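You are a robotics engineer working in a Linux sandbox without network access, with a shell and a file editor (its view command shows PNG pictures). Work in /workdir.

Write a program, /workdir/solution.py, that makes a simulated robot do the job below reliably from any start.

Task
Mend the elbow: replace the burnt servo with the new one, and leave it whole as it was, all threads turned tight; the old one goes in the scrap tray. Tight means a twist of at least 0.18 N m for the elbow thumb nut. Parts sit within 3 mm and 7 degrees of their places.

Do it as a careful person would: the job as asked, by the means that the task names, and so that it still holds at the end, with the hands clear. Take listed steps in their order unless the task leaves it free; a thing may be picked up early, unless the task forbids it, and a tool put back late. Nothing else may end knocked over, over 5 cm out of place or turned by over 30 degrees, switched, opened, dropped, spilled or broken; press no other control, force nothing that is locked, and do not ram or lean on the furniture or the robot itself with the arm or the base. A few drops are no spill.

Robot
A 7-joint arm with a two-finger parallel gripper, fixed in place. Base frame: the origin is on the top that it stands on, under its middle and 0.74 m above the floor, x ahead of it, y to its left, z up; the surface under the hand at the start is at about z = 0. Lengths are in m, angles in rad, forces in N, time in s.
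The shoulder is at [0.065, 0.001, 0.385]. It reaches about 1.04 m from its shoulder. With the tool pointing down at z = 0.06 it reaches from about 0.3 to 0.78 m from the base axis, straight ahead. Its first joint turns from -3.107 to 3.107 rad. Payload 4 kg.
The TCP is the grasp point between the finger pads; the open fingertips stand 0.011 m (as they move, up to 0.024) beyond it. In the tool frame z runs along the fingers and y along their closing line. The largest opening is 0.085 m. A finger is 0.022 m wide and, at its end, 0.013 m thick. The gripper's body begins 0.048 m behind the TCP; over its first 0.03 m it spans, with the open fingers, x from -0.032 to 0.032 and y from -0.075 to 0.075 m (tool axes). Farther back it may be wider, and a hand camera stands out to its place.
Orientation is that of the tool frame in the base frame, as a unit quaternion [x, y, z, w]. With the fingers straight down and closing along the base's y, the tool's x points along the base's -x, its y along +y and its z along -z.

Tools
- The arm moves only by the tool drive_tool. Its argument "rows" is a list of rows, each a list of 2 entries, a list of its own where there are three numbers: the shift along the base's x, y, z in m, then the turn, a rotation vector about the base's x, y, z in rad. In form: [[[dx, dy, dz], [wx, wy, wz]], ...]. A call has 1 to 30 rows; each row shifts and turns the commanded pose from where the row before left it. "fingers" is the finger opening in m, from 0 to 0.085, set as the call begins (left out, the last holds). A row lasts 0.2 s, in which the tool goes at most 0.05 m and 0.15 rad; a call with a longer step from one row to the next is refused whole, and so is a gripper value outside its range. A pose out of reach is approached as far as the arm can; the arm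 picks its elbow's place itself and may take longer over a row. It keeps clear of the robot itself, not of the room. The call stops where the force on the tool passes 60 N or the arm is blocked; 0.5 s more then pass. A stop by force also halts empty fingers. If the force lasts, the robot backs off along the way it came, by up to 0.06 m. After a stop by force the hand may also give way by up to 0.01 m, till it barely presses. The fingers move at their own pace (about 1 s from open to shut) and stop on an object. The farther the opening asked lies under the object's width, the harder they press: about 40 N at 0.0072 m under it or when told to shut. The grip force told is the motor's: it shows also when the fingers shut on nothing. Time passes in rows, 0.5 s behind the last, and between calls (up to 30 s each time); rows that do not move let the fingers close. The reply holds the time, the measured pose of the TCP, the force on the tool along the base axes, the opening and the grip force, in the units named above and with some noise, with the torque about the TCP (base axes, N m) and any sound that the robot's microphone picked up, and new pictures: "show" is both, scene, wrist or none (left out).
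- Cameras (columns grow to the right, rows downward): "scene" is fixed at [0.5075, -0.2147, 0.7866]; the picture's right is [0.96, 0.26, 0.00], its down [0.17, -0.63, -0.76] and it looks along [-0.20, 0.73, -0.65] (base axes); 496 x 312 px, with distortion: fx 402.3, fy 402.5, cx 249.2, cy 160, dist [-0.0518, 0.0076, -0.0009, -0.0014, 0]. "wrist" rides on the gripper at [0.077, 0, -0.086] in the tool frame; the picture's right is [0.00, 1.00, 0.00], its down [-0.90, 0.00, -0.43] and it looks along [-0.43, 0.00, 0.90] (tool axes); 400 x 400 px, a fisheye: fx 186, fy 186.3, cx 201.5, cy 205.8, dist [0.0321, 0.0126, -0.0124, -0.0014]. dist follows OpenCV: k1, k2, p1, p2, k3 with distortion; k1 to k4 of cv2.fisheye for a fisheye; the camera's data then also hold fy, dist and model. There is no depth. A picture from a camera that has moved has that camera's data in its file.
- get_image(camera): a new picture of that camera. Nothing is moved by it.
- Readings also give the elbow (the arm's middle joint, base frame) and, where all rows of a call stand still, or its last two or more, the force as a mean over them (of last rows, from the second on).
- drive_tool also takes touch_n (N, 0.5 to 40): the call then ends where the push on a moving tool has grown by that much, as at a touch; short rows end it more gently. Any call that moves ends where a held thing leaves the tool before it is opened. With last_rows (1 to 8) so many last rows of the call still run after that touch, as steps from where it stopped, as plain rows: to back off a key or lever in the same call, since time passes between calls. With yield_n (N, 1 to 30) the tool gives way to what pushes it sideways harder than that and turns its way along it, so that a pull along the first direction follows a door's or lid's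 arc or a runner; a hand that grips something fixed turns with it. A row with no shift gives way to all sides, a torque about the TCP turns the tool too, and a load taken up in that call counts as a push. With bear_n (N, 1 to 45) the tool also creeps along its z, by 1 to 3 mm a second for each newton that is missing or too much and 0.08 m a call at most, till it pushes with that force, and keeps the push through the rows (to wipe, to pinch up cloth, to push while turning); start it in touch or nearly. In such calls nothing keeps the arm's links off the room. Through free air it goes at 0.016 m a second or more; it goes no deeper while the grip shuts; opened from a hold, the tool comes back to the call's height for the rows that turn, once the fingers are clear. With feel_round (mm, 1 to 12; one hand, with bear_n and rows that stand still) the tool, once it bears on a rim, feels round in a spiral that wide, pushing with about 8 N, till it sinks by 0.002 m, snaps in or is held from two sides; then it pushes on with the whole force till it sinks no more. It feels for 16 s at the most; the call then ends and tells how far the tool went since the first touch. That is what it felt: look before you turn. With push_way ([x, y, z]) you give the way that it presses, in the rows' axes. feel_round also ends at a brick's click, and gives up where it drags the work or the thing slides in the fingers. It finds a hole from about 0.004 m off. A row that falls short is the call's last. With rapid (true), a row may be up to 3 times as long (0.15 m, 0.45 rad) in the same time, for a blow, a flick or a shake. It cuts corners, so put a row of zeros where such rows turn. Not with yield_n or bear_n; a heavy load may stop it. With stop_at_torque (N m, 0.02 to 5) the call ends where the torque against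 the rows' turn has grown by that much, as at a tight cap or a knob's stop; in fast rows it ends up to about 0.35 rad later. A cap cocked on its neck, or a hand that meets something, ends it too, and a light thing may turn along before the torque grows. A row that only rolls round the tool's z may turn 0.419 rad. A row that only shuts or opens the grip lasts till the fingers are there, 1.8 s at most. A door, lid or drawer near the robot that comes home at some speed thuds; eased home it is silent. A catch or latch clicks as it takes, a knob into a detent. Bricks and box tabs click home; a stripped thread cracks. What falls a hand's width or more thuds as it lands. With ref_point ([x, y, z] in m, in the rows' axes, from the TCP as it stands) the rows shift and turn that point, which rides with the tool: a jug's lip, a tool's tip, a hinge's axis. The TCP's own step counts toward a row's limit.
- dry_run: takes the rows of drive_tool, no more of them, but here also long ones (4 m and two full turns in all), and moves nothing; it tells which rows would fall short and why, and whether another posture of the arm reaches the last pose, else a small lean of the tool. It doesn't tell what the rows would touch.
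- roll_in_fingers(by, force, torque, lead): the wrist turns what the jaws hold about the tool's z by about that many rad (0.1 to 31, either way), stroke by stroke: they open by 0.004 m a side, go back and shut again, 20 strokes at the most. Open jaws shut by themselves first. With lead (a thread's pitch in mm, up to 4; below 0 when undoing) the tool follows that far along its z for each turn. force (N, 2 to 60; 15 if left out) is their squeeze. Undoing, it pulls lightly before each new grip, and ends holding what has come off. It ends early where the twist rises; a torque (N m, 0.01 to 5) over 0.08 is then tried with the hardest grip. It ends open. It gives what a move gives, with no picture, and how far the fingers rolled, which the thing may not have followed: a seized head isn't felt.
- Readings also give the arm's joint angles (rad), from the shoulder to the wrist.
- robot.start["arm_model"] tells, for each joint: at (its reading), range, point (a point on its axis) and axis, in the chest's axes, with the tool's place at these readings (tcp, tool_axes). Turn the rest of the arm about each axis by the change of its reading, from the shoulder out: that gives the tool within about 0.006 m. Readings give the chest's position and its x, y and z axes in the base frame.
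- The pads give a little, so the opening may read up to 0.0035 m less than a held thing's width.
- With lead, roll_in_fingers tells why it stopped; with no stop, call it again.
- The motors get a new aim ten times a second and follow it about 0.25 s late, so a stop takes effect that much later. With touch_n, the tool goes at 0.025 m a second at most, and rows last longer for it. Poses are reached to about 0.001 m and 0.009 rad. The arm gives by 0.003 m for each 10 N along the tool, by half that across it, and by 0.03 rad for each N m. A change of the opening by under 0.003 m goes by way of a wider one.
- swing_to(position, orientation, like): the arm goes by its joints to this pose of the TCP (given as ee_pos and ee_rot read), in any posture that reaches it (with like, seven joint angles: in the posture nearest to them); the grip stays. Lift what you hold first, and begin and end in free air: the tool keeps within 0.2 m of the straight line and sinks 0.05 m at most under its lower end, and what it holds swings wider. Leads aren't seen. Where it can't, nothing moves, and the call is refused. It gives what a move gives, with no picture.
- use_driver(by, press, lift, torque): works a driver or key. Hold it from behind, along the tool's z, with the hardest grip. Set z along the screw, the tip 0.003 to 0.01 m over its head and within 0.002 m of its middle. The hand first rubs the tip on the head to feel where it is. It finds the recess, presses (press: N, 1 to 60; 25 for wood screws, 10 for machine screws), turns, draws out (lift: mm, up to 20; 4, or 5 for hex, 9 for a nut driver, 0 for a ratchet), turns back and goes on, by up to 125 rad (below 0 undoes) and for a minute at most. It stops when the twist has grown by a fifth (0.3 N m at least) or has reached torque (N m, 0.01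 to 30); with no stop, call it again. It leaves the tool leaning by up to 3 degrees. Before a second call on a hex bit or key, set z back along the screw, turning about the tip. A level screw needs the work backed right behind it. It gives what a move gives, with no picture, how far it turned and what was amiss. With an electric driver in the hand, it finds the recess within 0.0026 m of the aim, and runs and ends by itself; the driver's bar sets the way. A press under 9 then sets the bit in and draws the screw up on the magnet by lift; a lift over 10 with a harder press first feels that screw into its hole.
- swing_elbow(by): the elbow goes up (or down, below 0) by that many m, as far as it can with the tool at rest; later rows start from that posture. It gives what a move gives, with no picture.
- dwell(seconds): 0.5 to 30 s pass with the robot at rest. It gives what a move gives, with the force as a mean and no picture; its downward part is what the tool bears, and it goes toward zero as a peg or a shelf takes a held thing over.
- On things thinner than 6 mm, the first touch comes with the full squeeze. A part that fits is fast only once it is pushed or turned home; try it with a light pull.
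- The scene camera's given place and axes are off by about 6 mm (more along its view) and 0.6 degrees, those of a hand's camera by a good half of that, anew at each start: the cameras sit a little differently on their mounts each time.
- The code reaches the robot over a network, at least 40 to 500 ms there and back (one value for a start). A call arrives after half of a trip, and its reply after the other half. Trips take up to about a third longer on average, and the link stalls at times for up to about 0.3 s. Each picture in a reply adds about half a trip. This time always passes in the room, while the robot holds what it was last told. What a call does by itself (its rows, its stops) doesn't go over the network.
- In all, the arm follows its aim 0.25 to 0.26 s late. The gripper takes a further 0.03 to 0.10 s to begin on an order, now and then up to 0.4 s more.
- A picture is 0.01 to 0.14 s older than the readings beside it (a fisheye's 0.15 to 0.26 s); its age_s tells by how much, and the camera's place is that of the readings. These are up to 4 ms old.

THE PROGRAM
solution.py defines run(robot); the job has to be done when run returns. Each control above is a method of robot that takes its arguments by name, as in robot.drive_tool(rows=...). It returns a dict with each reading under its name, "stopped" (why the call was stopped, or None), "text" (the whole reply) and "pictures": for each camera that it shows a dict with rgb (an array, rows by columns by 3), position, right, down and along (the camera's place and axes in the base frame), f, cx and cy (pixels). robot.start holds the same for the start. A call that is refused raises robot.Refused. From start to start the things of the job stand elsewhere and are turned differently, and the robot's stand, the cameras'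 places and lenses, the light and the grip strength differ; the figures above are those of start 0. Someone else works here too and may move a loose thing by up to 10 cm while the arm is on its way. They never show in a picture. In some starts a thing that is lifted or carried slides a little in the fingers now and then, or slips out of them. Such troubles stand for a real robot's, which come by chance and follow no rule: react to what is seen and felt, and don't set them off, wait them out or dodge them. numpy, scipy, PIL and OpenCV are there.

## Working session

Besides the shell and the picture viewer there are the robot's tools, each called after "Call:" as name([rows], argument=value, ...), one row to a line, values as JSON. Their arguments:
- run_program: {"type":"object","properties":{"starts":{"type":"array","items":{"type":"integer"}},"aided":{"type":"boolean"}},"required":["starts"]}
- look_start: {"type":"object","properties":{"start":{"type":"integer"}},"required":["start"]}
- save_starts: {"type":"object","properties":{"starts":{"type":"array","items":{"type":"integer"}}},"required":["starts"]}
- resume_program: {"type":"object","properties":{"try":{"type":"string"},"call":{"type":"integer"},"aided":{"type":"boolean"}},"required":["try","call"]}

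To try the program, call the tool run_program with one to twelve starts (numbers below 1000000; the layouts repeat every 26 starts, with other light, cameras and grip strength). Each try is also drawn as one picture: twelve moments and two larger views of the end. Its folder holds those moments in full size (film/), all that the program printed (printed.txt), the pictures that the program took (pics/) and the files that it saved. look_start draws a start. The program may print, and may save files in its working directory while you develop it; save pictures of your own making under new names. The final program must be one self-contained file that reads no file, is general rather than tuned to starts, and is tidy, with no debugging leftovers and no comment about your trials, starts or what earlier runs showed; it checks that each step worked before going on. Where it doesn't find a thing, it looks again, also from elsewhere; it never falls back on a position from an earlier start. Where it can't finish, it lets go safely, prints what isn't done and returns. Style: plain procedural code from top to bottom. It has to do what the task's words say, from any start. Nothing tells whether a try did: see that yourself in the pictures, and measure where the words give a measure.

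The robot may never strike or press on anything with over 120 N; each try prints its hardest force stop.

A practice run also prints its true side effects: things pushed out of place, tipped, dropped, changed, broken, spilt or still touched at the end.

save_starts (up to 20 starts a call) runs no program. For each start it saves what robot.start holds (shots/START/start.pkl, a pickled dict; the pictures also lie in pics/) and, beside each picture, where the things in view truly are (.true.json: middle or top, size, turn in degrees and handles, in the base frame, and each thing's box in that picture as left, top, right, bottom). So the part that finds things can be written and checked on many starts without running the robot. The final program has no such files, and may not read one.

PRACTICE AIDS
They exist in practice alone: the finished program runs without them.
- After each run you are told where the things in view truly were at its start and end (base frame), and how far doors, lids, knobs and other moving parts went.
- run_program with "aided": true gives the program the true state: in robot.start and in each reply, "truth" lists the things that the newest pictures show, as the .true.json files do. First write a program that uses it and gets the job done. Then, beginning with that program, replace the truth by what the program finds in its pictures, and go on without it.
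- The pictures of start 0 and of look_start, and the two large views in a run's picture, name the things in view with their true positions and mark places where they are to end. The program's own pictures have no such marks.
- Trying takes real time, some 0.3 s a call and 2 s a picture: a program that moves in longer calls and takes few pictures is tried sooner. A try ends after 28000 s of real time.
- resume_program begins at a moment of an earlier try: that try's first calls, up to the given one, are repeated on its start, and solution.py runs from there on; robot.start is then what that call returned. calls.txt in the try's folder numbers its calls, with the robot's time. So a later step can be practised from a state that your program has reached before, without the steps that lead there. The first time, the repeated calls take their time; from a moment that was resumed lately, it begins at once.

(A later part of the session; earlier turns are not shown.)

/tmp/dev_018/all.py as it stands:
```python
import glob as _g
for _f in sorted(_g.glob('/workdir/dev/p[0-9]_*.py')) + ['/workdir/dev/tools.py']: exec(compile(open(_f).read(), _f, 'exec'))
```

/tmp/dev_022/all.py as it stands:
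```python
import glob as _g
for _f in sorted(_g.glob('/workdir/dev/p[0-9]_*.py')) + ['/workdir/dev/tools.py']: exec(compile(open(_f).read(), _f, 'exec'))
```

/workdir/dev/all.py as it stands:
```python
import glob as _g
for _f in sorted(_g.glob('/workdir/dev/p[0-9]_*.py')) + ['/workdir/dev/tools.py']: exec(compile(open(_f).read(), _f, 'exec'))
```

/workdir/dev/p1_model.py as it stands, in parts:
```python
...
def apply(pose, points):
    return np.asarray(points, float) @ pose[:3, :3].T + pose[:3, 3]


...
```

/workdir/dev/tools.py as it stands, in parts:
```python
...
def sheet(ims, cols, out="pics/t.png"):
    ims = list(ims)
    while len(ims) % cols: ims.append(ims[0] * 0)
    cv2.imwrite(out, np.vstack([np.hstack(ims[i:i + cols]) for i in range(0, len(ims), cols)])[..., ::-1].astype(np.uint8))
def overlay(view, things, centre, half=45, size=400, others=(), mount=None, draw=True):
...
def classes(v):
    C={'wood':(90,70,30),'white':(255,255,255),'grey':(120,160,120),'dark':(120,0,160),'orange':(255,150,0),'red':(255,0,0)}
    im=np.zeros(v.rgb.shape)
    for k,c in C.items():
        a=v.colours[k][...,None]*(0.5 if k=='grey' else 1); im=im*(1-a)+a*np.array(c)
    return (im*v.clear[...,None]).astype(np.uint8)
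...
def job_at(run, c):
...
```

Call:
run_program(starts=[130,131,133,134,136,139,140,142,144,145,147,148], aided=true)

```text
start 130: the program ran to its end; ended at 754 s after 187 calls; force stops 0; side effects: none; picture: runs/023_start130/film.png
truly, at the start (base frame, m): new servo middle [0.124, 0.261, 0.022], turned -131.0 degrees; forearm link middle [0.34, 0.416, 0.083], turned 45.0 degrees; bearing bridge middle [0.294, 0.371, 0.089], turned 45.0 degrees; elbow thumb nut middle [0.33, 0.335, 0.102], turned 45.0 degrees; elbow thumb nut middle [0.259, 0.406, 0.102], turned 45.0 degrees; burnt servo middle [0.286, 0.363, 0.044], turned 45.0 degrees; scrap top [0.461, 0.684, 0.004], turned 80.0 degrees
truly, at the end (base frame, m): new servo middle [0.11, 0.252, 0.022], turned -131.0 degrees; servo horn middle [0.514, 0.408, 0.01], turned 46.0 degrees; forearm link middle [0.514, 0.534, 0.012], turned 45.0 degrees; bearing bridge middle [0.436, 0.315, 0.005], turned -45.0 degrees; elbow thumb nut middle [0.35, 0.211, 0.008], turned -6.0 degrees; elbow thumb nut middle [0.334, 0.649, 0.008], turned 1.0 degrees; burnt servo middle [0.458, 0.678, 0.026], turned -99.0 degrees; scrap top [0.461, 0.684, 0.004], turned 80.0 degrees; elbow leaflet middle [0.045, 0.446, 0.133], turned 58.0 degrees
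Going over it once more, as the new servo is out of the hand's reach.
Stopped, as the new servo is out of the hand's reach. Not done: fit the new servo; fit the horn; fit the forearm; fit the bridge; fit the back nut; fit the front nut.
calls 187 cpu 51

start 131: the program ran to its end; ended at 1279 s after 305 calls; force stops 0; side effects: none; picture: runs/023_start131/film.png
truly, at the start (base frame, m): new servo middle [0.391, -0.04, 0.022], turned -160.0 degrees; forearm link middle [0.552, 0.204, 0.083], turned 45.0 degrees; bearing bridge middle [0.506, 0.158, 0.089], turned 45.0 degrees; elbow thumb nut middle [0.542, 0.123, 0.102], turned 45.0 degrees; elbow thumb nut middle [0.471, 0.194, 0.102], turned 45.0 degrees; burnt servo middle [0.499, 0.151, 0.044], turned 45.0 degrees; scrap top [0.688, 0.445, 0.004], turned 30.0 degrees; elbow leaflet middle [0.287, 0.388, 0.133], turned 55.0 degrees
truly, at the end (base frame, m): new servo middle [0.499, 0.151, 0.044], turned 45.0 degrees; forearm link middle [0.552, 0.205, 0.083], turned 45.0 degrees; bearing bridge middle [0.506, 0.159, 0.089], turned 45.0 degrees; elbow thumb nut middle [0.542, 0.123, 0.102], turned 173.0 degrees; elbow thumb nut middle [0.471, 0.194, 0.102], turned -174.0 degrees; burnt servo middle [0.686, 0.442, 0.026], turned -151.0 degrees; scrap top [0.688, 0.445, 0.004], turned 30.0 degrees; scrap tray middle [0.688, 0.445, 0.018], turned 30.0 degrees; output flange middle [0.867, 0.42, 0.029], turned 58.0 degrees; elbow leaflet middle [0.287, 0.388, 0.133], turned 55.0 degrees; orange filament spool middle [0.57, 0.745, 0.033], turned 62.0 degrees
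Done: the new servo is in, both nuts are tight, and the burnt servo is in the tray.
calls 305 cpu 69

start 133: the program ran to its end; ended at 1190 s after 455 calls; force stops 0; side effects: none; picture: runs/023_start133/film.png
truly, at the start (base frame, m): new servo middle [0.521, 0.078, 0.022], turned -102.0 degrees; servo horn middle [0.471, 0.194, 0.069], turned 45.0 degrees; forearm link middle [0.517, 0.24, 0.083], turned 45.0 degrees; bearing bridge middle [0.471, 0.194, 0.089], turned 45.0 degrees; elbow thumb nut middle [0.506, 0.158, 0.102], turned 45.0 degrees; elbow thumb nut middle [0.436, 0.229, 0.102], turned 45.0 degrees; burnt servo middle [0.463, 0.186, 0.044], turned 45.0 degrees; scrap top [0.655, 0.389, 0.004], turned 64.0 degrees; elbow leaflet middle [0.278, 0.424, 0.133], turned 57.0 degrees
truly, at the end (base frame, m): new servo middle [0.463, 0.186, 0.044], turned 45.0 degrees; servo horn middle [0.471, 0.193, 0.069], turned 45.0 degrees; forearm link middle [0.437, 0.308, 0.01], turned 26.0 degrees; bearing bridge middle [0.537, 0.487, 0.005], turned 90.0 degrees; elbow thumb nut middle [0.63, 0.184, 0.008], turned 132.0 degrees; elbow thumb nut middle [0.52, 0.399, 0.008], turned -83.0 degrees; burnt servo middle [0.653, 0.391, 0.026], turned 64.0 degrees; scrap top [0.655, 0.389, 0.004], turned 64.0 degrees; elbow leaflet middle [0.278, 0.424, 0.133], turned 57.0 degrees; scrap tray middle [0.655, 0.389, 0.018], turned 64.0 degrees
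Going over it once more, as the forearm doesn't go onto its seat.
Stopped, as the forearm doesn't go onto its seat. Not done: fit the forearm; fit the bridge; fit the back nut; fit the front nut.
calls 455 cpu 145

start 134: the program ran to its end; ended at 1382 s after 301 calls; force stops 0; side effects: none; picture: runs/023_start134/film.png
truly, at the start (base frame, m): new servo middle [0.386, -0.056, 0.022], turned -30.0 degrees; forearm link middle [0.482, 0.204, 0.083], turned 45.0 degrees; bearing bridge middle [0.436, 0.158, 0.089], turned 45.0 degrees; elbow thumb nut middle [0.471, 0.123, 0.102], turned 45.0 degrees; elbow thumb nut middle [0.4, 0.194, 0.102], turned 45.0 degrees; burnt servo middle [0.428, 0.151, 0.044], turned 45.0 degrees; scrap top [0.639, 0.318, 0.004], turned 25.0 degrees
truly, at the end (base frame, m): new servo middle [0.428, 0.151, 0.044], turned 45.0 degrees; forearm link middle [0.482, 0.205, 0.083], turned 45.0 degrees; bearing bridge middle [0.436, 0.159, 0.089], turned 45.0 degrees; elbow thumb nut middle [0.471, 0.123, 0.102], turned -15.0 degrees; elbow thumb nut middle [0.4, 0.194, 0.102], turned -172.0 degrees; burnt servo middle [0.639, 0.318, 0.026], turned -155.0 degrees; scrap top [0.639, 0.318, 0.004], turned 25.0 degrees; scrap tray middle [0.639, 0.318, 0.018], turned 25.0 degrees; output flange middle [0.796, 0.42, 0.029], turned 58.0 degrees; elbow leaflet middle [0.245, 0.441, 0.133], turned 49.0 degrees
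Done: the new servo is in, both nuts are tight, and the burnt servo is in the tray.
calls 301 cpu 62

start 136: the program ran to its end; ended at 1248 s after 300 calls; force stops 0; side effects: none; picture: runs/023_start136/film.png
truly, at the start (base frame, m): new servo middle [0.501, -0.275, 0.022], turned 76.0 degrees; forearm link middle [0.535, -0.146, 0.083], turned 0.0 degrees; bearing bridge middle [0.47, -0.146, 0.089], turned 0.0 degrees; elbow thumb nut middle [0.47, -0.196, 0.102], turned 0.0 degrees; elbow thumb nut middle [0.47, -0.096, 0.102], turned 0.0 degrees; burnt servo middle [0.459, -0.146, 0.044], turned 0.0 degrees; scrap top [0.758, -0.041, 0.004], turned -31.0 degrees; elbow leaflet middle [0.452, 0.191, 0.133], turned 4.0 degrees
truly, at the end (base frame, m): new servo middle [0.459, -0.145, 0.044], turned 0.0 degrees; forearm link middle [0.535, -0.146, 0.083], turned 0.0 degrees; bearing bridge middle [0.47, -0.147, 0.089], turned 0.0 degrees; elbow thumb nut middle [0.47, -0.196, 0.102], turned -57.0 degrees; elbow thumb nut middle [0.47, -0.096, 0.102], turned -47.0 degrees; burnt servo middle [0.754, -0.044, 0.026], turned 149.0 degrees; scrap top [0.758, -0.041, 0.004], turned -31.0 degrees; scrap tray middle [0.758, -0.041, 0.018], turned -31.0 degrees; output flange middle [0.91, -0.216, 0.029], turned 13.0 degrees; orange filament spool middle [0.93, 0.224, 0.033], turned 17.0 degrees; elbow leaflet middle [0.452, 0.191, 0.133], turned 4.0 degrees
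Done: the new servo is in, both nuts are tight, and the burnt servo is in the tray.
calls 300 cpu 58

start 139: the program ran to its end; ended at 1298 s after 328 calls; force stops 0; side effects: none; picture: runs/023_start139/film.png
truly, at the start (base frame, m): new servo middle [0.326, 0.039, 0.022], turned -101.0 degrees; servo horn middle [0.506, 0.158, 0.069], turned 45.0 degrees; forearm link middle [0.552, 0.204, 0.083], turned 45.0 degrees; bearing bridge middle [0.506, 0.158, 0.089], turned 45.0 degrees; elbow thumb nut middle [0.542, 0.123, 0.102], turned 45.0 degrees; elbow thumb nut middle [0.471, 0.194, 0.102], turned 45.0 degrees; burnt servo middle [0.499, 0.151, 0.044], turned 45.0 degrees; scrap top [0.67, 0.441, 0.004], turned 25.0 degrees; elbow leaflet middle [0.303, 0.338, 0.133], turned 43.0 degrees; scrap tray middle [0.67, 0.441, 0.018], turned 25.0 degrees
truly, at the end (base frame, m): new servo middle [0.499, 0.151, 0.044], turned 45.0 degrees; servo horn middle [0.507, 0.158, 0.069], turned 45.0 degrees; forearm link middle [0.553, 0.204, 0.083], turned 45.0 degrees; bearing bridge middle [0.507, 0.158, 0.089], turned 45.0 degrees; elbow thumb nut middle [0.542, 0.123, 0.102], turned 168.0 degrees; elbow thumb nut middle [0.471, 0.194, 0.102], turned -2.0 degrees; burnt servo middle [0.666, 0.44, 0.026], turned -154.0 degrees; scrap top [0.67, 0.441, 0.004], turned 25.0 degrees; scrap tray middle [0.67, 0.441, 0.018], turned 25.0 degrees; output flange middle [0.867, 0.42, 0.029], turned 58.0 degrees; elbow leaflet middle [0.303, 0.338, 0.133], turned 43.0 degrees; orange filament spool middle [0.57, 0.745, 0.033], turned 62.0 degrees
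Done: the new servo is in, both nuts are tight, and the burnt servo is in the tray.
calls 328 cpu 71

start 140: the program ran to its end; ended at 935 s after 330 calls; force stops 0; side effects: none; picture: runs/023_start140/film.png
truly, at the start (base frame, m): new servo middle [0.017, -0.323, 0.022], turned -116.0 degrees; forearm link middle [0.204, -0.552, 0.083], turned -45.0 degrees; bearing bridge middle [0.158, -0.506, 0.089], turned -45.0 degrees; elbow thumb nut middle [0.123, -0.542, 0.102], turned -45.0 degrees; elbow thumb nut middle [0.194, -0.471, 0.102], turned -45.0 degrees; burnt servo middle [0.151, -0.499, 0.044], turned -45.0 degrees; scrap top [0.482, -0.686, 0.004], turned -86.0 degrees; elbow leaflet middle [0.351, -0.306, 0.133], turned -61.0 degrees
truly, at the end (base frame, m): new servo middle [0.179, -0.389, 0.023], turned 90.0 degrees; servo horn middle [0.145, -0.69, 0.01], turned -44.0 degrees; forearm link middle [0.337, -0.646, 0.012], turned 45.0 degrees; bearing bridge middle [-0.091, -0.46, 0.005], turned -135.0 degrees; elbow thumb nut middle [0.002, -0.536, 0.008], turned 21.0 degrees; elbow thumb nut middle [0.091, -0.638, 0.008], turned 23.0 degrees; burnt servo middle [0.478, -0.679, 0.026], turned 96.0 degrees; scrap top [0.482, -0.686, 0.004], turned -86.0 degrees; elbow leaflet middle [0.351, -0.306, 0.133], turned -61.0 degrees
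Going over it once more, as the new servo doesn't go onto its seat.
Stopped, as the new servo doesn't go onto its seat. Not done: fit the new servo; fit the horn; fit the forearm; fit the bridge; fit the back nut; fit the front nut.
calls 330 cpu 97

start 142: the program ran to its end; ended at 1334 s after 300 calls; force stops 0; side effects: none; picture: runs/023_start142/film.png
truly, at the start (base frame, m): new servo middle [0.346, -0.05, 0.022], turned -78.0 degrees; forearm link middle [0.552, 0.204, 0.083], turned 45.0 degrees; bearing bridge middle [0.506, 0.158, 0.089], turned 45.0 degrees; elbow thumb nut middle [0.542, 0.123, 0.102], turned 45.0 degrees; elbow thumb nut middle [0.471, 0.194, 0.102], turned 45.0 degrees; burnt servo middle [0.499, 0.151, 0.044], turned 45.0 degrees; scrap top [0.69, 0.424, 0.004], turned 25.0 degrees; elbow leaflet middle [0.27, 0.339, 0.133], turned 51.0 degrees
truly, at the end (base frame, m): new servo middle [0.499, 0.151, 0.044], turned 45.0 degrees; forearm link middle [0.552, 0.205, 0.083], turned 45.0 degrees; bearing bridge middle [0.506, 0.158, 0.089], turned 45.0 degrees; elbow thumb nut middle [0.542, 0.123, 0.102], turned 132.0 degrees; elbow thumb nut middle [0.471, 0.194, 0.102], turned 178.0 degrees; burnt servo middle [0.69, 0.42, 0.026], turned -154.0 degrees; scrap top [0.69, 0.424, 0.004], turned 25.0 degrees; scrap tray middle [0.69, 0.424, 0.018], turned 25.0 degrees; output flange middle [0.867, 0.42, 0.029], turned 58.0 degrees; elbow leaflet middle [0.27, 0.339, 0.133], turned 51.0 degrees; orange filament spool middle [0.57, 0.745, 0.033], turned 62.0 degrees
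Done: the new servo is in, both nuts are tight, and the burnt servo is in the tray.
calls 300 cpu 65

start 144: the program ran to its end; ended at 908 s after 222 calls; force stops 0; side effects: none; picture: runs/023_start144/film.png
truly, at the start (base frame, m): new servo middle [0.735, 0.12, 0.022], turned -76.0 degrees; forearm link middle [0.715, -0.004, 0.083], turned 180.0 degrees; bearing bridge middle [0.78, -0.004, 0.089], turned 180.0 degrees; elbow thumb nut middle [0.78, 0.046, 0.102], turned 180.0 degrees; elbow thumb nut middle [0.78, -0.054, 0.102], turned 180.0 degrees; burnt servo middle [0.791, -0.004, 0.044], turned 180.0 degrees; scrap top [0.464, -0.112, 0.004], turned 172.0 degrees; scrap tray middle [0.464, -0.112, 0.018], turned 172.0 degrees; output flange middle [0.34, 0.066, 0.029], turned -167.0 degrees; elbow leaflet middle [0.806, -0.299, 0.133], turned 167.0 degrees
truly, at the end (base frame, m): new servo middle [0.803, -0.016, 0.048], turned 14.0 degrees; servo horn middle [0.63, 0.126, 0.01], turned -178.0 degrees; forearm link middle [0.424, 0.076, 0.012], turned -135.0 degrees; bearing bridge middle [0.527, 0.036, 0.005], turned 180.0 degrees; elbow thumb nut middle [0.583, 0.147, 0.008], turned -23.0 degrees; elbow thumb nut middle [0.494, -0.243, 0.008], turned -78.0 degrees; burnt servo middle [0.467, -0.113, 0.026], turned 173.0 degrees; scrap top [0.464, -0.112, 0.004], turned 172.0 degrees; output flange middle [0.34, 0.066, 0.029], turned -167.0 degrees; scrap tray middle [0.464, -0.112, 0.018], turned 172.0 degrees
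Going over it once more, as the new servo is nowhere to be seen.
Stopped, as the new servo is nowhere to be seen. Not done: fit the new servo; fit the horn; fit the forearm; fit the bridge; fit the back nut; fit the front nut.
calls 222 cpu 59

start 145: the program ran to its end; ended at 1310 s after 301 calls; force stops 0; side effects: none; picture: runs/023_start145/film.png
truly, at the start (base frame, m): new servo middle [0.035, -0.258, 0.022], turned -22.0 degrees; forearm link middle [0.485, -0.246, 0.083], turned 0.0 degrees; bearing bridge middle [0.42, -0.246, 0.089], turned 0.0 degrees; elbow thumb nut middle [0.42, -0.296, 0.102], turned 0.0 degrees; elbow thumb nut middle [0.42, -0.196, 0.102], turned 0.0 degrees; burnt servo middle [0.409, -0.246, 0.044], turned 0.0 degrees; scrap top [0.785, -0.149, 0.004], turned 16.0 degrees; elbow leaflet middle [0.397, 0.063, 0.133], turned -1.0 degrees; scrap tray middle [0.785, -0.149, 0.018], turned 16.0 degrees
truly, at the end (base frame, m): new servo middle [0.409, -0.246, 0.044], turned 0.0 degrees; forearm link middle [0.485, -0.246, 0.083], turned 0.0 degrees; bearing bridge middle [0.42, -0.245, 0.089], turned 0.0 degrees; elbow thumb nut middle [0.42, -0.296, 0.102], turned 98.0 degrees; elbow thumb nut middle [0.42, -0.196, 0.102], turned 158.0 degrees; burnt servo middle [0.782, -0.147, 0.026], turned 16.0 degrees; scrap top [0.785, -0.149, 0.004], turned 16.0 degrees; scrap tray middle [0.785, -0.149, 0.018], turned 16.0 degrees; output flange middle [0.86, -0.316, 0.029], turned 13.0 degrees; orange filament spool middle [0.88, 0.124, 0.033], turned 17.0 degrees; elbow leaflet middle [0.397, 0.063, 0.133], turned -1.0 degrees
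Done: the new servo is in, both nuts are tight, and the burnt servo is in the tray.
calls 301 cpu 63

start 147: the program ran to its end; ended at 1325 s after 298 calls; force stops 0; side effects: none; picture: runs/023_start147/film.png
truly, at the start (base frame, m): new servo middle [0.394, -0.147, 0.022], turned 92.0 degrees; forearm link middle [0.588, 0.169, 0.083], turned 45.0 degrees; bearing bridge middle [0.542, 0.123, 0.089], turned 45.0 degrees; elbow thumb nut middle [0.577, 0.088, 0.102], turned 45.0 degrees; elbow thumb nut middle [0.506, 0.158, 0.102], turned 45.0 degrees; burnt servo middle [0.534, 0.115, 0.044], turned 45.0 degrees; scrap top [0.716, 0.467, 0.004], turned 18.0 degrees; elbow leaflet middle [0.335, 0.277, 0.133], turned 34.0 degrees
truly, at the end (base frame, m): new servo middle [0.534, 0.115, 0.044], turned 45.0 degrees; forearm link middle [0.588, 0.169, 0.083], turned 45.0 degrees; bearing bridge middle [0.542, 0.123, 0.089], turned 45.0 degrees; elbow thumb nut middle [0.577, 0.088, 0.102], turned 123.0 degrees; elbow thumb nut middle [0.506, 0.158, 0.102], turned 119.0 degrees; burnt servo middle [0.713, 0.462, 0.026], turned -165.0 degrees; scrap top [0.716, 0.467, 0.004], turned 18.0 degrees; scrap tray middle [0.716, 0.467, 0.018], turned 18.0 degrees; elbow leaflet middle [0.335, 0.277, 0.133], turned 34.0 degrees; output flange middle [0.902, 0.385, 0.029], turned 58.0 degrees; orange filament spool middle [0.605, 0.71, 0.033], turned 62.0 degrees
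Done: the new servo is in, both nuts are tight, and the burnt servo is in the tray.
calls 298 cpu 71

start 148: the program ran to its end; ended at 1315 s after 312 calls; force stops 0; side effects: none; picture: runs/023_start148/film.png
truly, at the start (base frame, m): new servo middle [0.595, 0.016, 0.022], turned -37.0 degrees; servo horn middle [0.78, -0.004, 0.069], turned 180.0 degrees; forearm link middle [0.715, -0.004, 0.083], turned 180.0 degrees; bearing bridge middle [0.78, -0.004, 0.089], turned 180.0 degrees; elbow thumb nut middle [0.78, 0.046, 0.102], turned 180.0 degrees; elbow thumb nut middle [0.78, -0.054, 0.102], turned 180.0 degrees; burnt servo middle [0.791, -0.004, 0.044], turned 180.0 degrees; scrap top [0.456, -0.081, 0.004], turned -158.0 degrees
truly, at the end (base frame, m): new servo middle [0.791, -0.004, 0.044], turned -180.0 degrees; servo horn middle [0.78, -0.004, 0.069], turned 180.0 degrees; forearm link middle [0.715, -0.003, 0.083], turned 180.0 degrees; bearing bridge middle [0.78, -0.003, 0.089], turned 180.0 degrees; elbow thumb nut middle [0.78, 0.046, 0.102], turned 148.0 degrees; elbow thumb nut middle [0.78, -0.054, 0.102], turned -129.0 degrees; burnt servo middle [0.46, -0.084, 0.026], turned -158.0 degrees; scrap top [0.456, -0.081, 0.004], turned -158.0 degrees; scrap tray middle [0.456, -0.081, 0.018], turned -158.0 degrees; output flange middle [0.34, 0.066, 0.029], turned -167.0 degrees; elbow leaflet middle [0.689, -0.339, 0.133], turned 168.0 degrees; orange filament spool middle [0.32, -0.374, 0.033], turned -163.0 degrees
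Done: the new servo is in, both nuts are tight, and the burnt servo is in the tray.
calls 312 cpu 65
```

```bash
cd /workdir; for s in 130 133; do python3 dev/odd.py 023_start$s 190 | head -48; done
```

```text
===== 023_start130
> put_on new servo
    #165 < confirm new servo False (-230.3 52.2 0.0 y-175.1 t0.1) TRUE (-213.9 48.3 0.2 y-176.2 t0.1) tilt 0 shares [0.14]
    #165 < search new servo True (-214.3 47.2 0.0 y-175.9 t0.1) TRUE (-213.9 48.3 0.2 y-176.2 t0.1) tilt 0 shares [0.81, 0.33, 0.32, 0.19]
    #165 < grasp False grip [ 0.6  0.1 42.3] [-0.5  0.3] (-212.2 47.5 83.2 y-160.4 t0.3)  shares [0.81] 0.33
    #174 < RuntimeError the new servo is out of the hand's reach
    #174 < RuntimeError the new servo is out of the hand's reach
    #174 < RuntimeError the new servo is out of the hand's reach
    #182 < grasp False grip [ 0.  0. 42.] [-0. -0.] (-215.8 43.9 118.7 y-175.8 t0.3)  shares [0.79] 0
    #186 < RuntimeError the new servo is out of the hand's reach
    #186 < RuntimeError the new servo is out of the hand's reach
    #186 < RuntimeError the new servo is out of the hand's reach
===== 023_start133
> put_on forearm
     #206 t787 drive 3  (58.8 121.3 148.6 y-179.5 t0.1) F [0.6, 0.5, 0.1] w0.0 q7 -0.08 el 0.69  heard: thud
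     #207 t788 drive 3  (58.4 119.3 147.6 y-179.6 t0.2) F [0.7, -1.2, 0.7] w0.0 q7 -0.08 el 0.69 STOP stopped in row 1: the held thing left the tool; the commanded pose is
    #207 < insert False (58.5 119.1 121.7 y0.6 t0.5)
    #207 > put_down forearm
    #207 > note_loss forearm
    #209 > find forearm
    #212 < search forearm False (58.5 119.1 121.7 y0.6 t0.5) TRUE (42.8 109.7 -2.0 y-19.2 t0.1) tilt 140 shares [0.4, 0.47, 0.29, 0.3]
    #215 < search forearm True (43.9 113.7 0.0 y-18.8 t0.1) TRUE (42.8 109.7 -2.0 y-19.2 t0.1) tilt 140 shares [0.51, 0.62, 0.3]
    #215 < find forearm None (43.9 113.7 0.0 y-18.8 t0.1) TRUE (42.8 109.7 -2.0 y-19.2 t0.1) tilt 140 shares [0.51, 0.62, 0.3]
    #221 < confirm forearm False (43.9 113.7 0.0 y-18.8 t0.1) TRUE (42.8 109.7 -2.0 y-19.2 t0.1) tilt 140 shares [0.29]
    #221 < search forearm False (43.9 113.7 0.0 y-18.8 t0.1) TRUE (42.8 109.7 -2.0 y-19.2 t0.1) tilt 140 shares [0.28, 0.33, 0.28, 0.16]
    #222 > find forearm
    #225 < search forearm False (43.9 113.7 0.0 y-18.8 t0.1) TRUE (42.8 109.7 -2.0 y-19.2 t0.1) tilt 140 shares [0.48, 0.41, 0.27, 0.34]
    #228 < search forearm True (43.6 114.1 0.0 y-18.8 t0.1) TRUE (42.8 109.7 -2.0 y-19.2 t0.1) tilt 140 shares [0.62, 0.47, 0.33, 0.35]
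    #228 < find forearm None (43.6 114.1 0.0 y-18.8 t0.1) TRUE (42.8 109.7 -2.0 y-19.2 t0.1) tilt 140 shares [0.62, 0.47, 0.33, 0.35]
    #228 < grasp False grip [-20.   -0.   25.5] [-0. -0.] (23.4 115.6 323.0 y-4.8 t0.2)  shares [0.62] 0.47
    #234 < confirm forearm False (43.6 114.1 0.0 y-18.8 t0.1) TRUE (42.8 109.7 -2.0 y-19.2 t0.1) tilt 140 shares [0.28]
    #234 < search forearm False (43.6 114.1 0.0 y-18.8 t0.1) TRUE (42.8 109.7 -2.0 y-19.2 t0.1) tilt 140 shares [0.25, 0.27, 0.31, 0.23]
    #235 > find forearm
    #238 < search forearm False (43.6 114.1 0.0 y-18.8 t0.1) TRUE (42.8 109.7 -2.0 y-19.2 t0.1) tilt 140 shares [0.47, 0.39, 0.27, 0.33]
    #241 < search forearm True (43.3 113.7 0.0 y-18.8 t0.1) TRUE (42.8 109.7 -2.0 y-19.2 t0.1) tilt 140 shares [0.65, 0.47, 0.36]
    #241 < find forearm None (43.3 113.7 0.0 y-18.8 t0.1) TRUE (42.8 109.7 -2.0 y-19.2 t0.1) tilt 140 shares [0.65, 0.47, 0.36]
    #241 < grasp False grip [-20.   -0.   25.5] [-0. -0.] (23.5 115.6 324.2 y-4.6 t0.2)  shares [0.65] 0.47
    #247 < confirm forearm False (43.3 113.7 0.0 y-18.8 t0.1) TRUE (42.8 109.7 -2.0 y-19.2 t0.1) tilt 140 shares [0.28]
    #247 < search forearm False (43.3 113.7 0.0 y-18.8 t0.1) TRUE (42.8 109.7 -2.0 y-19.2 t0.1) tilt 140 shares [0.29, 0.28, 0.27, 0.2]
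    #248 > find forearm
    #251 < search forearm False (43.3 113.7 0.0 y-18.8 t0.1) TRUE (42.8 109.7 -2.0 y-19.2 t0.1) tilt 140 shares [0.48, 0.38, 0.25, 0.34]
    #254 < search forearm True (43.4 114.0 0.0 y-18.8 t0.1) TRUE (42.8 109.7 -2.0 y-19.2 t0.1) tilt 140 shares [0.62, 0.47, 0.35]
    #254 < find forearm None (43.4 114.0 0.0 y-18.8 t0.1) TRUE (42.8 109.7 -2.0 y-19.2 t0.1) tilt 140 shares [0.62, 0.47, 0.35]
    #254 < grasp False grip [-20.    0.   25.5] [-0.  0.] (23.0 115.8 324.3 y-4.9 t0.2)  shares [0.62] 0.47
    #260 < confirm forearm False (43.4 114.0 0.0 y-18.8 t0.1) TRUE (42.8 109.7 -2.0 y-19.2 t0.1) tilt 140 shares [0.29]
    #260 < search forearm False (43.4 114.0 0.0 y-18.8 t0.1) TRUE (42.8 109.7 -2.0 y-19.2 t0.1) tilt 140 shares [0.31, 0.29, 0.27, 0.15]
    #261 > find forearm
    #264 < search forearm False (43.4 114.0 0.0 y-18.8 t0.1) TRUE (42.8 109.7 -2.0 y-19.2 t0.1) tilt 140 shares [0.47, 0.39, 0.28, 0.34]
    #267 < search forearm True (43.6 113.8 0.0 y-18.8 t0.1) TRUE (42.8 109.7 -2.0 y-19.2 t0.1) tilt 140 shares [0.63, 0.49, 0.33]
    #267 < find forearm None (43.6 113.8 0.0 y-18.8 t0.1) TRUE (42.8 109.7 -2.0 y-19.2 t0.1) tilt 140 shares [0.63, 0.49, 0.33]
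    #267 < grasp False grip [-20.    0.   25.5] [-0.  0.] (23.3 115.6 324.5 y-4.8 t0.2)  shares [0.63] 0.49
    #273 < confirm forearm False (43.6 113.8 0.0 y-18.8 t0.1) TRUE (42.8 109.7 -2.0 y-19.2 t0.1) tilt 140 shares [0.28]
    #273 < search forearm False (43.6 113.8 0.0 y-18.8 t0.1) TRUE (42.8 109.7 -2.0 y-19.2 t0.1) tilt 140 shares [0.29, 0.27, 0.28, 0.18]
    #274 > find forearm
    #277 < search forearm False (43.6 113.8 0.0 y-18.8 t0.1) TRUE (42.8 109.7 -2.0 y-19.2 t0.1) tilt 140 shares [0.48, 0.4, 0.28, 0.34]
    #280 < search forearm True (43.6 113.8 0.0 y-18.7 t0.1) TRUE (42.8 109.7 -2.0 y-19.2 t0.1) tilt 140 shares [0.63, 0.45, 0.34]
    #280 < find forearm None (43.6 113.8 0.0 y-18.7 t0.1) TRUE (42.8 109.7 -2.0 y-19.2 t0.1) tilt 140 shares [0.63, 0.45, 0.34]
    #280 < grasp False grip [-20.   -0.   25.5] [-0. -0.] (23.6 115.6 324.0 y-4.7 t0.4)  shares [0.63] 0.45
    #286 < confirm forearm False (43.6 113.8 0.0 y-18.7 t0.1) TRUE (42.8 109.7 -2.0 y-19.2 t0.1) tilt 140 shares [0.26]
    #286 < search forearm False (43.6 113.8 0.0 y-18.7 t0.1) TRUE (42.8 109.7 -2.0 y-19.2 t0.1) tilt 140 shares [0.31, 0.28, 0.26, 0.17]
```

```bash
cd /workdir && sed -n '/> put_on new servo/,$p' runs/023_start130/log.txt | cut -c1-200 | head -30; echo ======; sed -n '/> put_on new servo/,$p' runs/023_start140/log.txt | cut -c1-200 | head -62; echo ======;  sed -n '/> put_on new servo/,$p' runs/023_start144/log.txt | cut -c1-200 | head -40
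```

```text
> put_on new servo
  > grasp new servo
    #148 dry would fall short: row 3 (row 3: the arm would meet the robot's body; short by 0.04 m and 0.0 rad; no clear posture reaches the last pose from here; it does with the tool turned by [-0.524
    #149 dry would fall short: row 3 (row 3: the arm would meet the robot's body; short by 0.04 m and 0.0 rad; no clear posture reaches the last pose from here; it does with the tool turned by [-0.524
    #150 dry would fall short: row 4 (row 4: the arm would meet the robot's body; short by 0.052 m and 0.0 rad; no clear posture reaches the last pose from here)
    #151 dry would fall short: row 9 (row 9: the arm would meet the robot's body; short by 0.054 m and 0.0 rad; no clear posture reaches the last pose from here)
    #152 dry would fall short: row 4 (row 4: the arm would meet the robot's body; short by 0.036 m and 0.0 rad; no clear posture reaches the last pose from here; it does with the tool turned by [-0.17
    #153 dry would fall short: row 4 (row 4: the arm would meet the robot's body; short by 0.052 m and 0.0 rad; no clear posture reaches the last pose from here)
    #154 dry would fall short: row 9 (row 9: the arm would meet the robot's body; short by 0.054 m and 0.0 rad; no clear posture reaches the last pose from here)
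    #155 dry would fall short: row 4 (row 4: the arm would meet the robot's body; short by 0.036 m and 0.0 rad; no clear posture reaches the last pose from here; it does with the tool turned by [-0.17
    > drag new servo
      #156 t699 drive 1 {'fingers': 0} (321.5 99.5 99.3 y125.7 t10.0) F [0.1, 0.5, -0.5] w0.2 q7 -1.07 el 0.46  mean force: [0.11, -0.03, 0.03]
      #157 t700 drive 2  (322.8 100.3 149.7 y125.6 t10.1) F [0.3, 0.2, 0.3] w0.2 q7 -1.09 el 0.48  
      #158 t704 drive 12  (-196.8 43.8 148.9 y109.8 t0.5) F [-0.2, 0.1, 0.9] w0.2 q7 -0.99 el 0.76  
      #159 t705 drive 1  (-195.9 42.4 122.5 y110.0 t0.2) F [-0.2, -0.1, 1.0] w0.2 q7 -0.83 el 0.74  
      #160 t707 drive 2 {'touch_n': 4} (-196.5 41.4 83.4 y110.0 t0.3) F [-1.1, 0.7, -0.6] w0.2 q7 -0.70 el 0.71  
      #161 t710 drive 11 {'touch_n': 3} (-195.2 42.1 66.9 y109.8 t0.3) F [0.8, 0.3, 0.2] w0.2 q7 -0.73 el 0.69 STOP stopped in row 11: the force on the tool changed by as much as was ask 
      #162 t713 drive 18 {'bear_n': 6} (-211.7 46.8 66.6 y110.0 t0.3) F [0.6, 1.4, 6.4] w0.2 q7 -0.79 el 0.68  out of reach, approached as far as the arm can: row 9 (row 9: the arm would meet the robo
      #163 t715 drive 4  (-212.1 48.1 125.9 y110.0 t0.4) F [-0.2, 0.6, -0.3] w0.2 q7 -0.81 el 0.74  
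      #164 t717 drive 1 {'fingers': 0.06} (-212.1 47.9 125.5 y110.0 t0.3) F [0.6, -0.6, -0.2] w60.0 q7 -0.81 el 0.74  mean force: [-0.02, 0.16, 0.08]
      #165 t718 drive 1 {'show': 'wrist'} (-212.1 47.9 125.5 y110.0 t0.3) F [0.6, -1.1, -0.1] w60.0 q7 -0.81 el 0.74  
      < confirm new servo False (-230.3 52.2 0.0 y-175.1 t0.1) TRUE (-213.9 48.3 0.2 y-176.2 t0.1) tilt 0 shares [0.14]
      < search new servo True (-214.3 47.2 0.0 y-175.9 t0.1) TRUE (-213.9 48.3 0.2 y-176.2 t0.1) tilt 0 shares [0.81, 0.33, 0.32, 0.19]
  < grasp False grip [ 0.6  0.1 42.3] [-0.5  0.3] (-212.2 47.5 83.2 y-160.4 t0.3)  shares [0.81] 0.33
  > grasp new servo
    #166 dry would fall short: row 2 (row 2: the arm would meet the robot's body; short by 0.082 m and 0.0 rad; no clear posture reaches the last pose from here)
    #167 dry would fall short: row 2 (row 2: the arm would meet the robot's body; short by 0.082 m and 0.0 rad; no clear posture reaches the last pose from here)
    #168 dry would fall short: row 2, 3 (row 2: joint 4 at its end (1 is at the shoulder); short by 0.004 m and 0.105 rad; no clear posture reaches the last pose from here)
    #169 dry would fall short: row 2, 3 (row 2: joint 4 at its end (1 is at the shoulder); short by 0.004 m and 0.105 rad; no clear posture reaches the last pose from here)
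    #170 dry would fall short: row 3, 4, 5, 6, 7, 8, 9, 10 (row 3: the arm would meet the robot's body; short by 0.001 m and 0.367 rad; no clear posture reaches the last pose from here)
======
> put_on new servo
  > grasp new servo
    #148 t682 drive 1 {'fingers': 0.062} (335.9 103.3 98.2 y-129.9 t12.0) F [0.0, 0.4, 0.7] w61.9 q7 1.11 el 0.47  mean force: [0.37, 0.19, 0.06]
    #149 t683 drive 2  (335.5 102.4 171.9 y-129.9 t12.0) F [0.0, 1.1, 0.3] w61.9 q7 1.11 el 0.50  
    #150 t690 drive 30  (-210.0 34.0 172.6 y25.4 t0.6) F [-0.2, 0.1, -0.7] w61.9 q7 -1.13 el 0.74  
    #151 t690 drive 1  (-228.3 31.8 172.5 y18.5 t0.3) F [0.1, -0.1, 0.2] w61.9 q7 -1.18 el 0.74  
    #152 t692 swing 0 {'by': 0.3} (-227.9 31.6 172.7 y18.7 t0.3) F [0.0, 0.8, 0.2] w61.9 q7 -1.48 el 0.76  out of reach, approached as far as the arm can: row 1
    #153 t693 drive 1  (-228.5 29.8 141.5 y18.7 t0.2) F [0.0, 0.5, -0.4] w61.9 q7 -1.43 el 0.74  
    #154 t695 drive 2 {'touch_n': 4} (-229.0 29.6 101.0 y18.7 t0.1) F [-0.7, 0.1, -0.7] w61.9 q7 -1.35 el 0.71  
    #155 t696 drive 1 {'show': 'wrist'} (-228.9 29.4 101.3 y18.7 t0.1) F [0.0, -0.2, 0.7] w61.9 q7 -1.35 el 0.71  
    < confirm new servo True (-229.2 31.1 -0.0 y-71.0 t0.1) TRUE (-228.8 31.7 0.4 y-71.5 t0.1) tilt 0 shares [0.86]
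    #156 t697 drive 1  (-228.0 31.2 76.3 y19.1 t0.1) F [0.4, 0.7, 0.5] w61.9 q7 -1.32 el 0.70  
    #157 t699 drive 9 {'touch_n': 4} (-229.3 30.3 42.2 y19.1 t0.1) F [-0.5, 0.4, 0.7] w61.9 q7 -1.29 el 0.67  
    #158 t700 drive 1 {'show': 'wrist'} (-229.3 30.2 42.5 y19.1 t0.1) F [-0.2, 0.6, -0.3] w61.9 q7 -1.29 el 0.67  
    < confirm new servo True (-229.2 31.3 -0.0 y-70.9 t0.1) TRUE (-228.8 31.7 0.4 y-71.5 t0.1) tilt 0 shares [0.87]
    < confirm new servo True (-229.2 31.2 -0.0 y-71.0 t0.1) TRUE (-228.8 31.7 0.4 y-71.5 t0.1) tilt 0 shares [0.86]
    #159 t702 drive 1 {'fingers': 0} (-229.3 30.2 42.6 y19.1 t0.1) F [-0.4, -1.1, 0.5] w44.7 q7 -1.29 el 0.67  mean force: [0.11, 0.07, 0.36]
    #160 t703 drive 1 {'show': 'wrist'} (-229.3 30.2 42.6 y19.1 t0.1) F [-0.6, 0.5, -0.2] w44.7 q7 -1.29 el 0.67  
  < grasp True grip [-0.3  0.1 42.2] [0. 0.] (-228.9 30.3 0.4 y-70.3 t0.1)  shares [0.86] 0.78
  > insert new servo
    #161 t705 drive 7 {'touch_n': 15} (-229.3 29.9 60.4 y19.1 t0.1) F [0.3, 0.6, -1.2] w44.7 q7 -1.30 el 0.69  
    #162 t706 drive 1  (-229.5 29.6 101.9 y19.1 t0.2) F [0.5, -0.4, -0.1] w44.7 q7 -1.32 el 0.72  
    #163 t708 drive 10  (-10.2 -1.0 99.2 y89.7 t0.2) F [0.6, 0.2, -1.4] w44.7 q7 -0.89 el 0.66  
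    #164 t709 drive 1 {'touch_n': 4} (-10.6 -0.9 89.7 y89.6 t0.1) F [-0.2, 0.2, -0.6] w44.7 q7 -0.89 el 0.66  
    #165 t710 drive 1 {'show': 'wrist'} (-10.6 -0.9 89.7 y89.6 t0.1) F [0.1, 0.0, -0.4] w44.7 q7 -0.89 el 0.66  
    < watch False grip [-4.7  0.1 50.6] [4. 0.] (-10.7 3.7 39.1 y-0.3 t3.9) TRUE (-11.2 0.1 40.0 y-0.5 t0.1) tilt 2 shares [0.39] 0.64
  < insert False (-10.7 3.7 39.1 y-0.3 t3.9)
  > put_down new servo
    < free_spot new servo (-90.0 120.0 0.0 y-0.4 t0.0)
    #167 t715 drive 7 {'touch_n': 15} (-10.9 -0.1 108.1 y89.6 t0.1) F [-0.2, 0.1, -0.8] w44.7 q7 -0.89 el 0.67  
    #168 t716 drive 2  (-11.9 -0.1 169.8 y89.6 t0.1) F [0.6, 0.9, -0.5] w44.7 q7 -0.89 el 0.70  
    #169 t718 drive 4  (-90.4 117.9 171.5 y89.5 t4.2) F [0.2, 0.3, -0.4] w44.7 q7 -1.10 el 0.75  
    #170 t719 drive 2  (-89.0 119.0 115.5 y89.4 t4.0) F [0.5, -0.7, 0.1] w0.1 q7 -1.08 el 0.72 STOP stopped in row 2: the held thing left the tool; the commanded pose is  
    > note_loss new servo
      #171 t720 drive 1  (-89.3 118.5 161.7 y89.5 t4.1) F [-1.1, -0.7, -0.2] w0.1 q7 -1.08 el 0.74  
      #172 t722 drive 1 {'fingers': 0.07} (-89.5 118.3 161.4 y89.5 t4.1) F [0.4, -0.2, -0.1] w70.4 q7 -1.08 el 0.74  mean force: [0.1, -0.03, 0.05]
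      > find new servo
        #173 t723 drive 2  (-89.9 120.1 220.3 y89.5 t4.1) F [-0.1, -0.5, 0.2] w70.7 q7 -1.10 el 0.77  
        #174 t726 drive 10  (-88.0 119.1 219.9 y152.8 t0.3) F [0.0, 0.0, -1.2] w70.4 q7 -0.08 el 0.77  
        #175 t726 drive 1 {'show': 'wrist'} (-88.1 119.1 220.2 y152.8 t0.2) F [-0.1, 0.1, 0.0] w70.7 q7 -0.08 el 0.77  
        < search new servo True (-68.4 99.1 -0.0 y135.9 t0.1) TRUE (-67.1 98.2 1.2 y134.5 t0.1) tilt 90 shares [0.56, 0.35]
      < find new servo None (-68.4 99.1 -0.0 y135.9 t0.1) TRUE (-67.1 98.2 1.2 y134.5 t0.1) tilt 90 shares [0.56, 0.35]
  > grasp new servo
    #177 t729 drive 1 {'fingers': 0.0414} (-88.1 119.1 220.1 y152.8 t0.2) F [-0.1, 0.3, 0.8] w41.5 q7 -0.08 el 0.77  mean force: [0.07, -0.14, 0.1]
    #178 t730 drive 3  (-67.3 98.4 220.0 y136.0 t0.3) F [0.3, 0.1, -0.2] w41.5 q7 -0.29 el 0.76  
    #179 t732 drive 2  (-68.4 99.3 141.7 y136.0 t0.3) F [0.3, 1.2, 0.3] w41.5 q7 -0.31 el 0.72  
    #180 t734 drive 2 {'touch_n': 4} (-68.4 99.0 101.6 y136.0 t0.3) F [-0.1, 0.6, -0.3] w41.5 q7 -0.31 el 0.70  
    #181 t734 drive 1 {'show': 'wrist'} (-68.3 98.7 101.8 y136.0 t0.3) F [-0.4, 1.1, 0.1] w41.5 q7 -0.31 el 0.70  
    < confirm new servo False (-68.4 99.1 -0.0 y135.9 t0.1) TRUE (-67.1 98.2 1.2 y134.5 t0.1) tilt 90 shares [0.43]
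    < search new servo False (-68.4 99.1 -0.0 y135.9 t0.1) TRUE (-67.1 98.2 1.2 y134.5 t0.1) tilt 90 shares [0.34, 0.26, 0.2]
    #182 t737 drive 2  (-68.5 99.1 162.1 y136.0 t0.3) F [-0.3, -0.2, 0.1] w41.5 q7 -0.30 el 0.74  
    > find new servo
      #183 t738 drive 2  (-67.8 98.0 221.0 y136.0 t0.3) F [0.3, -0.5, -0.5] w41.5 q7 -0.29 el 0.76  
      #184 t739 drive 3  (-68.1 99.2 220.7 y151.6 t0.2) F [0.7, -0.2, -0.4] w41.5 q7 -0.08 el 0.76  
      #185 t740 drive 1 {'show': 'wrist'} (-68.2 99.2 220.8 y151.5 t0.2) F [-0.5, 0.1, 0.2] w41.5 q7 -0.08 el 0.76  
      < search new servo True (-64.1 94.6 -0.0 y-44.6 t0.1) TRUE (-67.1 98.2 1.2 y134.5 t0.1) tilt 90 shares [0.6, 0.48]
    < find new servo None (-64.1 94.6 -0.0 y-44.6 t0.1) TRUE (-67.1 98.2 1.2 y134.5 t0.1) tilt 90 shares [0.6, 0.48]
  < grasp False grip [ 0.  0. 42.] [-0. -0.] (-68.1 99.3 178.8 y151.5 t0.2)  shares [0.6] 0.48
  > grasp new servo
    #187 t742 drive 1 {'fingers': 0.0414} (-68.2 99.2 220.8 y151.5 t0.2) F [0.1, -0.8, -0.1] w41.5 q7 -0.08 el 0.76  mean force: [-0.29, 0.14, -0.21]
    #188 t744 drive 3  (-63.9 94.7 220.1 y135.5 t0.3) F [0.0, 0.3, -1.0] w41.5 q7 -0.30 el 0.76  
    #189 t745 drive 2  (-62.7 94.9 141.3 y135.5 t0.3) F [-0.8, 0.3, 0.1] w41.5 q7 -0.30 el 0.72  
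======
> put_on new servo
  > grasp new servo
    #150 t716 drive 1 {'fingers': 0.062} (312.7 109.9 97.7 y-97.3 t0.9) F [0.6, -0.2, 0.1] w61.9 q7 -0.75 el 0.68  mean force: [0.03, -0.1, 0.13]
    #151 t718 drive 1  (311.4 110.4 121.7 y-97.3 t1.0) F [0.1, -0.7, 0.4] w61.9 q7 -0.79 el 0.69  
    #152 t722 drive 16  (47.0 -125.1 121.3 y15.1 t0.2) F [0.9, 0.9, -0.2] w61.9 q7 0.14 el 0.54  
    #153 t723 drive 1 {'touch_n': 4} (46.6 -125.1 101.4 y15.1 t0.2) F [0.2, -0.4, -0.9] w61.9 q7 0.15 el 0.53  
    #154 t724 drive 1 {'show': 'wrist'} (46.4 -125.1 101.5 y15.1 t0.2) F [0.9, 1.3, 0.8] w61.9 q7 0.15 el 0.53  
    < confirm new servo True (44.9 -124.7 0.0 y103.9 t0.1) TRUE (44.5 -123.6 -0.2 y104.2 t0.1) tilt 0 shares [0.8]
    #155 t726 drive 1  (44.8 -124.5 76.8 y13.8 t0.3) F [-0.3, 0.5, 0.3] w61.9 q7 0.13 el 0.52  
    #156 t728 drive 9 {'touch_n': 4} (45.4 -123.9 41.1 y13.8 t0.3) F [0.3, -0.6, 0.5] w61.9 q7 0.13 el 0.49  
    #157 t729 drive 1 {'show': 'wrist'} (45.2 -124.0 41.9 y13.8 t0.3) F [-0.2, -1.3, 0.4] w61.9 q7 0.13 el 0.49  
    < confirm new servo True (45.7 -124.1 0.0 y104.6 t0.1) TRUE (44.5 -123.6 -0.2 y104.2 t0.1) tilt 0 shares [0.82]
    < confirm new servo True (45.5 -124.4 0.0 y104.4 t0.1) TRUE (44.5 -123.6 -0.2 y104.2 t0.1) tilt 0 shares [0.68]
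    #158 t732 drive 1 {'fingers': 0} (45.2 -124.0 41.9 y13.8 t0.3) F [0.3, -0.7, -0.6] w45.5 q7 0.13 el 0.49  mean force: [0.1, 0.02, 0.12]
    #159 t732 drive 1 {'show': 'wrist'} (45.2 -124.0 41.9 y13.8 t0.3) F [0.0, -0.4, 0.2] w45.5 q7 0.13 el 0.49  
  < grasp True grip [-0.3 -0.1 42. ] [-0.2 -0.3] (45.6 -123.9 -0.1 y104.3 t0.5)  shares [0.68] 0.73
  > insert new servo
    #160 t735 drive 7 {'touch_n': 15} (45.1 -124.4 60.5 y13.8 t0.3) F [0.6, -0.7, -1.1] w45.5 q7 0.13 el 0.50  
    #161 t737 drive 3  (45.1 -125.8 160.5 y13.8 t0.3) F [-0.3, -0.1, 0.0] w45.5 q7 0.11 el 0.56  
    #162 t741 drive 15  (-10.4 2.0 160.7 y-90.4 t0.5) F [-0.7, -0.2, 0.4] w44.5 q7 -1.53 el 0.47  
    #163 t742 drive 1  (-11.2 1.8 143.6 y-90.3 t0.5) F [-0.7, 0.2, -0.7] w0.0 q7 -1.53 el 0.46 STOP stopped in row 1: the held thing left the tool; the commanded pose is  
  < insert False (-11.6 1.3 101.6 y0.3 t0.1)
  > put_down new servo
    > note_loss new servo
      #164 t743 drive 1  (-11.4 1.8 159.7 y-90.3 t0.7) F [-0.8, 0.0, -0.5] w0.0 q7 -1.53 el 0.47  
      #165 t745 drive 1 {'fingers': 0.07} (-11.2 1.9 159.0 y-90.3 t0.7) F [0.1, 0.0, -0.9] w70.1 q7 -1.53 el 0.47  mean force: [0.11, -0.04, 0.15]
      > find new servo
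        #166 t747 drive 2  (-10.5 1.4 220.7 y-90.3 t2.1) F [-0.1, -0.9, -0.5] w70.1 q7 -1.54 el 0.49  
        #167 t750 drive 13  (37.9 0.8 219.9 y-0.3 t0.1) F [-0.1, 0.1, -0.3] w70.1 q7 0.06 el 0.58  
        #168 t751 drive 1 {'show': 'wrist'} (38.0 0.9 219.7 y-0.4 t0.1) F [0.0, -0.2, 0.0] w70.1 q7 0.06 el 0.58  
        < search new servo False (-11.6 1.3 101.6 y0.3 t0.1) TRUE (-23.9 12.2 26.0 y-165.8 t0.1) tilt 90 shares []
        #169 t753 drive 3  (39.1 1.9 348.6 y-0.3 t0.3) F [-0.6, -0.2, -0.6] w70.1 q7 0.02 el 0.57  
        #170 t756 drive 2  (117.4 2.0 348.4 y-0.1 t0.1) F [0.3, 0.7, -1.3] w70.1 q7 0.08 el 0.69  
        #171 t757 drive 1 {'show': 'wrist'} (117.5 1.9 348.6 y-0.1 t0.1) F [0.8, 0.7, -0.4] w70.1 q7 0.08 el 0.69  
        < search new servo False (-11.6 1.3 101.6 y0.3 t0.1) TRUE (-23.9 12.2 26.0 y-165.8 t0.1) tilt 90 shares []
        #172 t761 drive 13  (120.6 -0.2 349.8 y89.6 t0.4) F [0.0, -0.3, 0.5] w70.1 q7 1.51 el 0.69  
        #173 t762 drive 1 {'show': 'wrist'} (120.6 -0.3 349.7 y89.6 t0.4) F [-0.3, 0.1, 0.4] w70.1 q7 1.51 el 0.69  
        < search new servo False (-11.6 1.3 101.6 y0.3 t0.1) TRUE (-23.9 12.2 26.0 y-165.8 t0.1) tilt 90 shares []
        #174 t769 drive 25  (120.8 -0.3 350.2 y-90.2 t0.2) F [-0.3, 0.1, -0.3] w70.5 q7 -1.36 el 0.68  
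        #175 t770 drive 1 {'show': 'wrist'} (120.8 -0.3 350.0 y-90.3 t0.2) F [0.1, 0.5, -0.2] w69.8 q7 -1.36 el 0.68  
```

```bash
cd /workdir && cat > /tmp/e.py <<'E'
exec(open('dev/all.py').read())
ims=[];im2=[]
for run,cs,p,h in (("023_start133",(212,221),(.043,.11,.01),75),("023_start140",(175,181),(-.067,.098,.01),45),("023_start144",(168,171),(-.024,.012,.048),45)):
  for c in cs:
    job,r,v=job_at(run,c)
    ims.append(overlay(v,[],apply(job.jig,p),half=h,size=330,draw=False))
    v.lens=dict(v.lens,rgb=classes(v)); im2.append(overlay(v,[],apply(job.jig,p),half=h,size=330,draw=False))
  print([t for t in r["truth"] if t.get("tilt")])
sheet(ims+im2,6)
E
python3 /tmp/e.py; sed -n '/> put_on new servo/,$p' runs/018_start0/log.txt | cut -c1-200 | head -14
```

```text
[{'name': 'forearm link', 'centre': [0.437, 0.308, 0.01], 'size': [0.166, 0.036, 0.024], 'yaw': 26.0, 'tilt': 140, 'foot_top_z': [-0.013, 0.033]}]
[{'name': 'new servo', 'centre': [0.179, -0.389, 0.023], 'size': [0.045, 0.024, 0.044], 'yaw': 90.0, 'tilt': 90, 'foot_top_z': [0.0, 0.045]}]
[{'name': 'new servo', 'centre': [0.803, -0.016, 0.048], 'size': [0.045, 0.024, 0.044], 'yaw': 14.0, 'tilt': 90, 'foot_top_z': [0.036, 0.061]}]
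> put_on new servo
  > pick_up new servo
    #142 dry would fall short: row 3 (row 3: the arm would meet the robot's body; short by 0.041 m and 0.0 rad; no clear posture reaches the last pose from here; it does with the tool turned by [-0.33
    #143 dry would fall short: row 4 (row 4: the arm would meet the robot's body; short by 0.05 m and 0.0 rad; no clear posture reaches the last pose from here)
    #144 dry would fall short: row 4 (row 4: the arm would meet the robot's body; short by 0.036 m and 0.0 rad; no clear posture reaches the last pose from here; it does with the tool turned by [0.017
    #145 dry would fall short: row 9 (row 9: the arm would meet the robot's body; short by 0.049 m and 0.0 rad; no clear posture reaches the last pose from here)
    #146 dry would fall short: row 9 (row 9: the arm would meet the robot's body; short by 0.04 m and 0.0 rad; no clear posture reaches the last pose from here; it does with the tool turned by [-0.401
    #148 t655 drive 1 {'fingers': 0.0414} (323.5 102.7 98.8 y125.7 t11.0) F [0.0, 0.4, 0.0] w42.0 q7 -1.19 el 0.47  mean force: [-0.04, 0.0, 0.06]
    #149 t656 drive 2  (323.0 103.5 160.2 y125.8 t11.0) F [0.1, -0.3, -0.3] w42.0 q7 -1.20 el 0.50  
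    #150 t663 drive 30  (-137.8 47.6 161.6 y-23.0 t1.4) F [0.7, 0.3, -0.2] w42.0 q7 1.41 el 0.73  
    #151 t664 drive 4  (-198.5 40.5 161.1 y5.0 t0.3) F [-0.1, 0.4, -0.6] w42.0 q7 1.64 el 0.73  
    #152 t667 drive 3 {'touch_n': 4} (-197.6 40.9 101.8 y4.9 t0.4) F [0.9, -0.7, -0.7] w42.0 q7 1.27 el 0.70  
    #153 t668 drive 1 {'show': 'wrist'} (-197.4 41.0 102.1 y4.8 t0.4) F [-0.3, -0.5, 0.6] w42.0 q7 1.26 el 0.70  
    < confirm new servo True (-197.5 42.5 0.0 y-175.9 t0.0) TRUE (-198.8 42.6 0.1 y-175.9 t0.0) tilt 0 shares [0.88]
```

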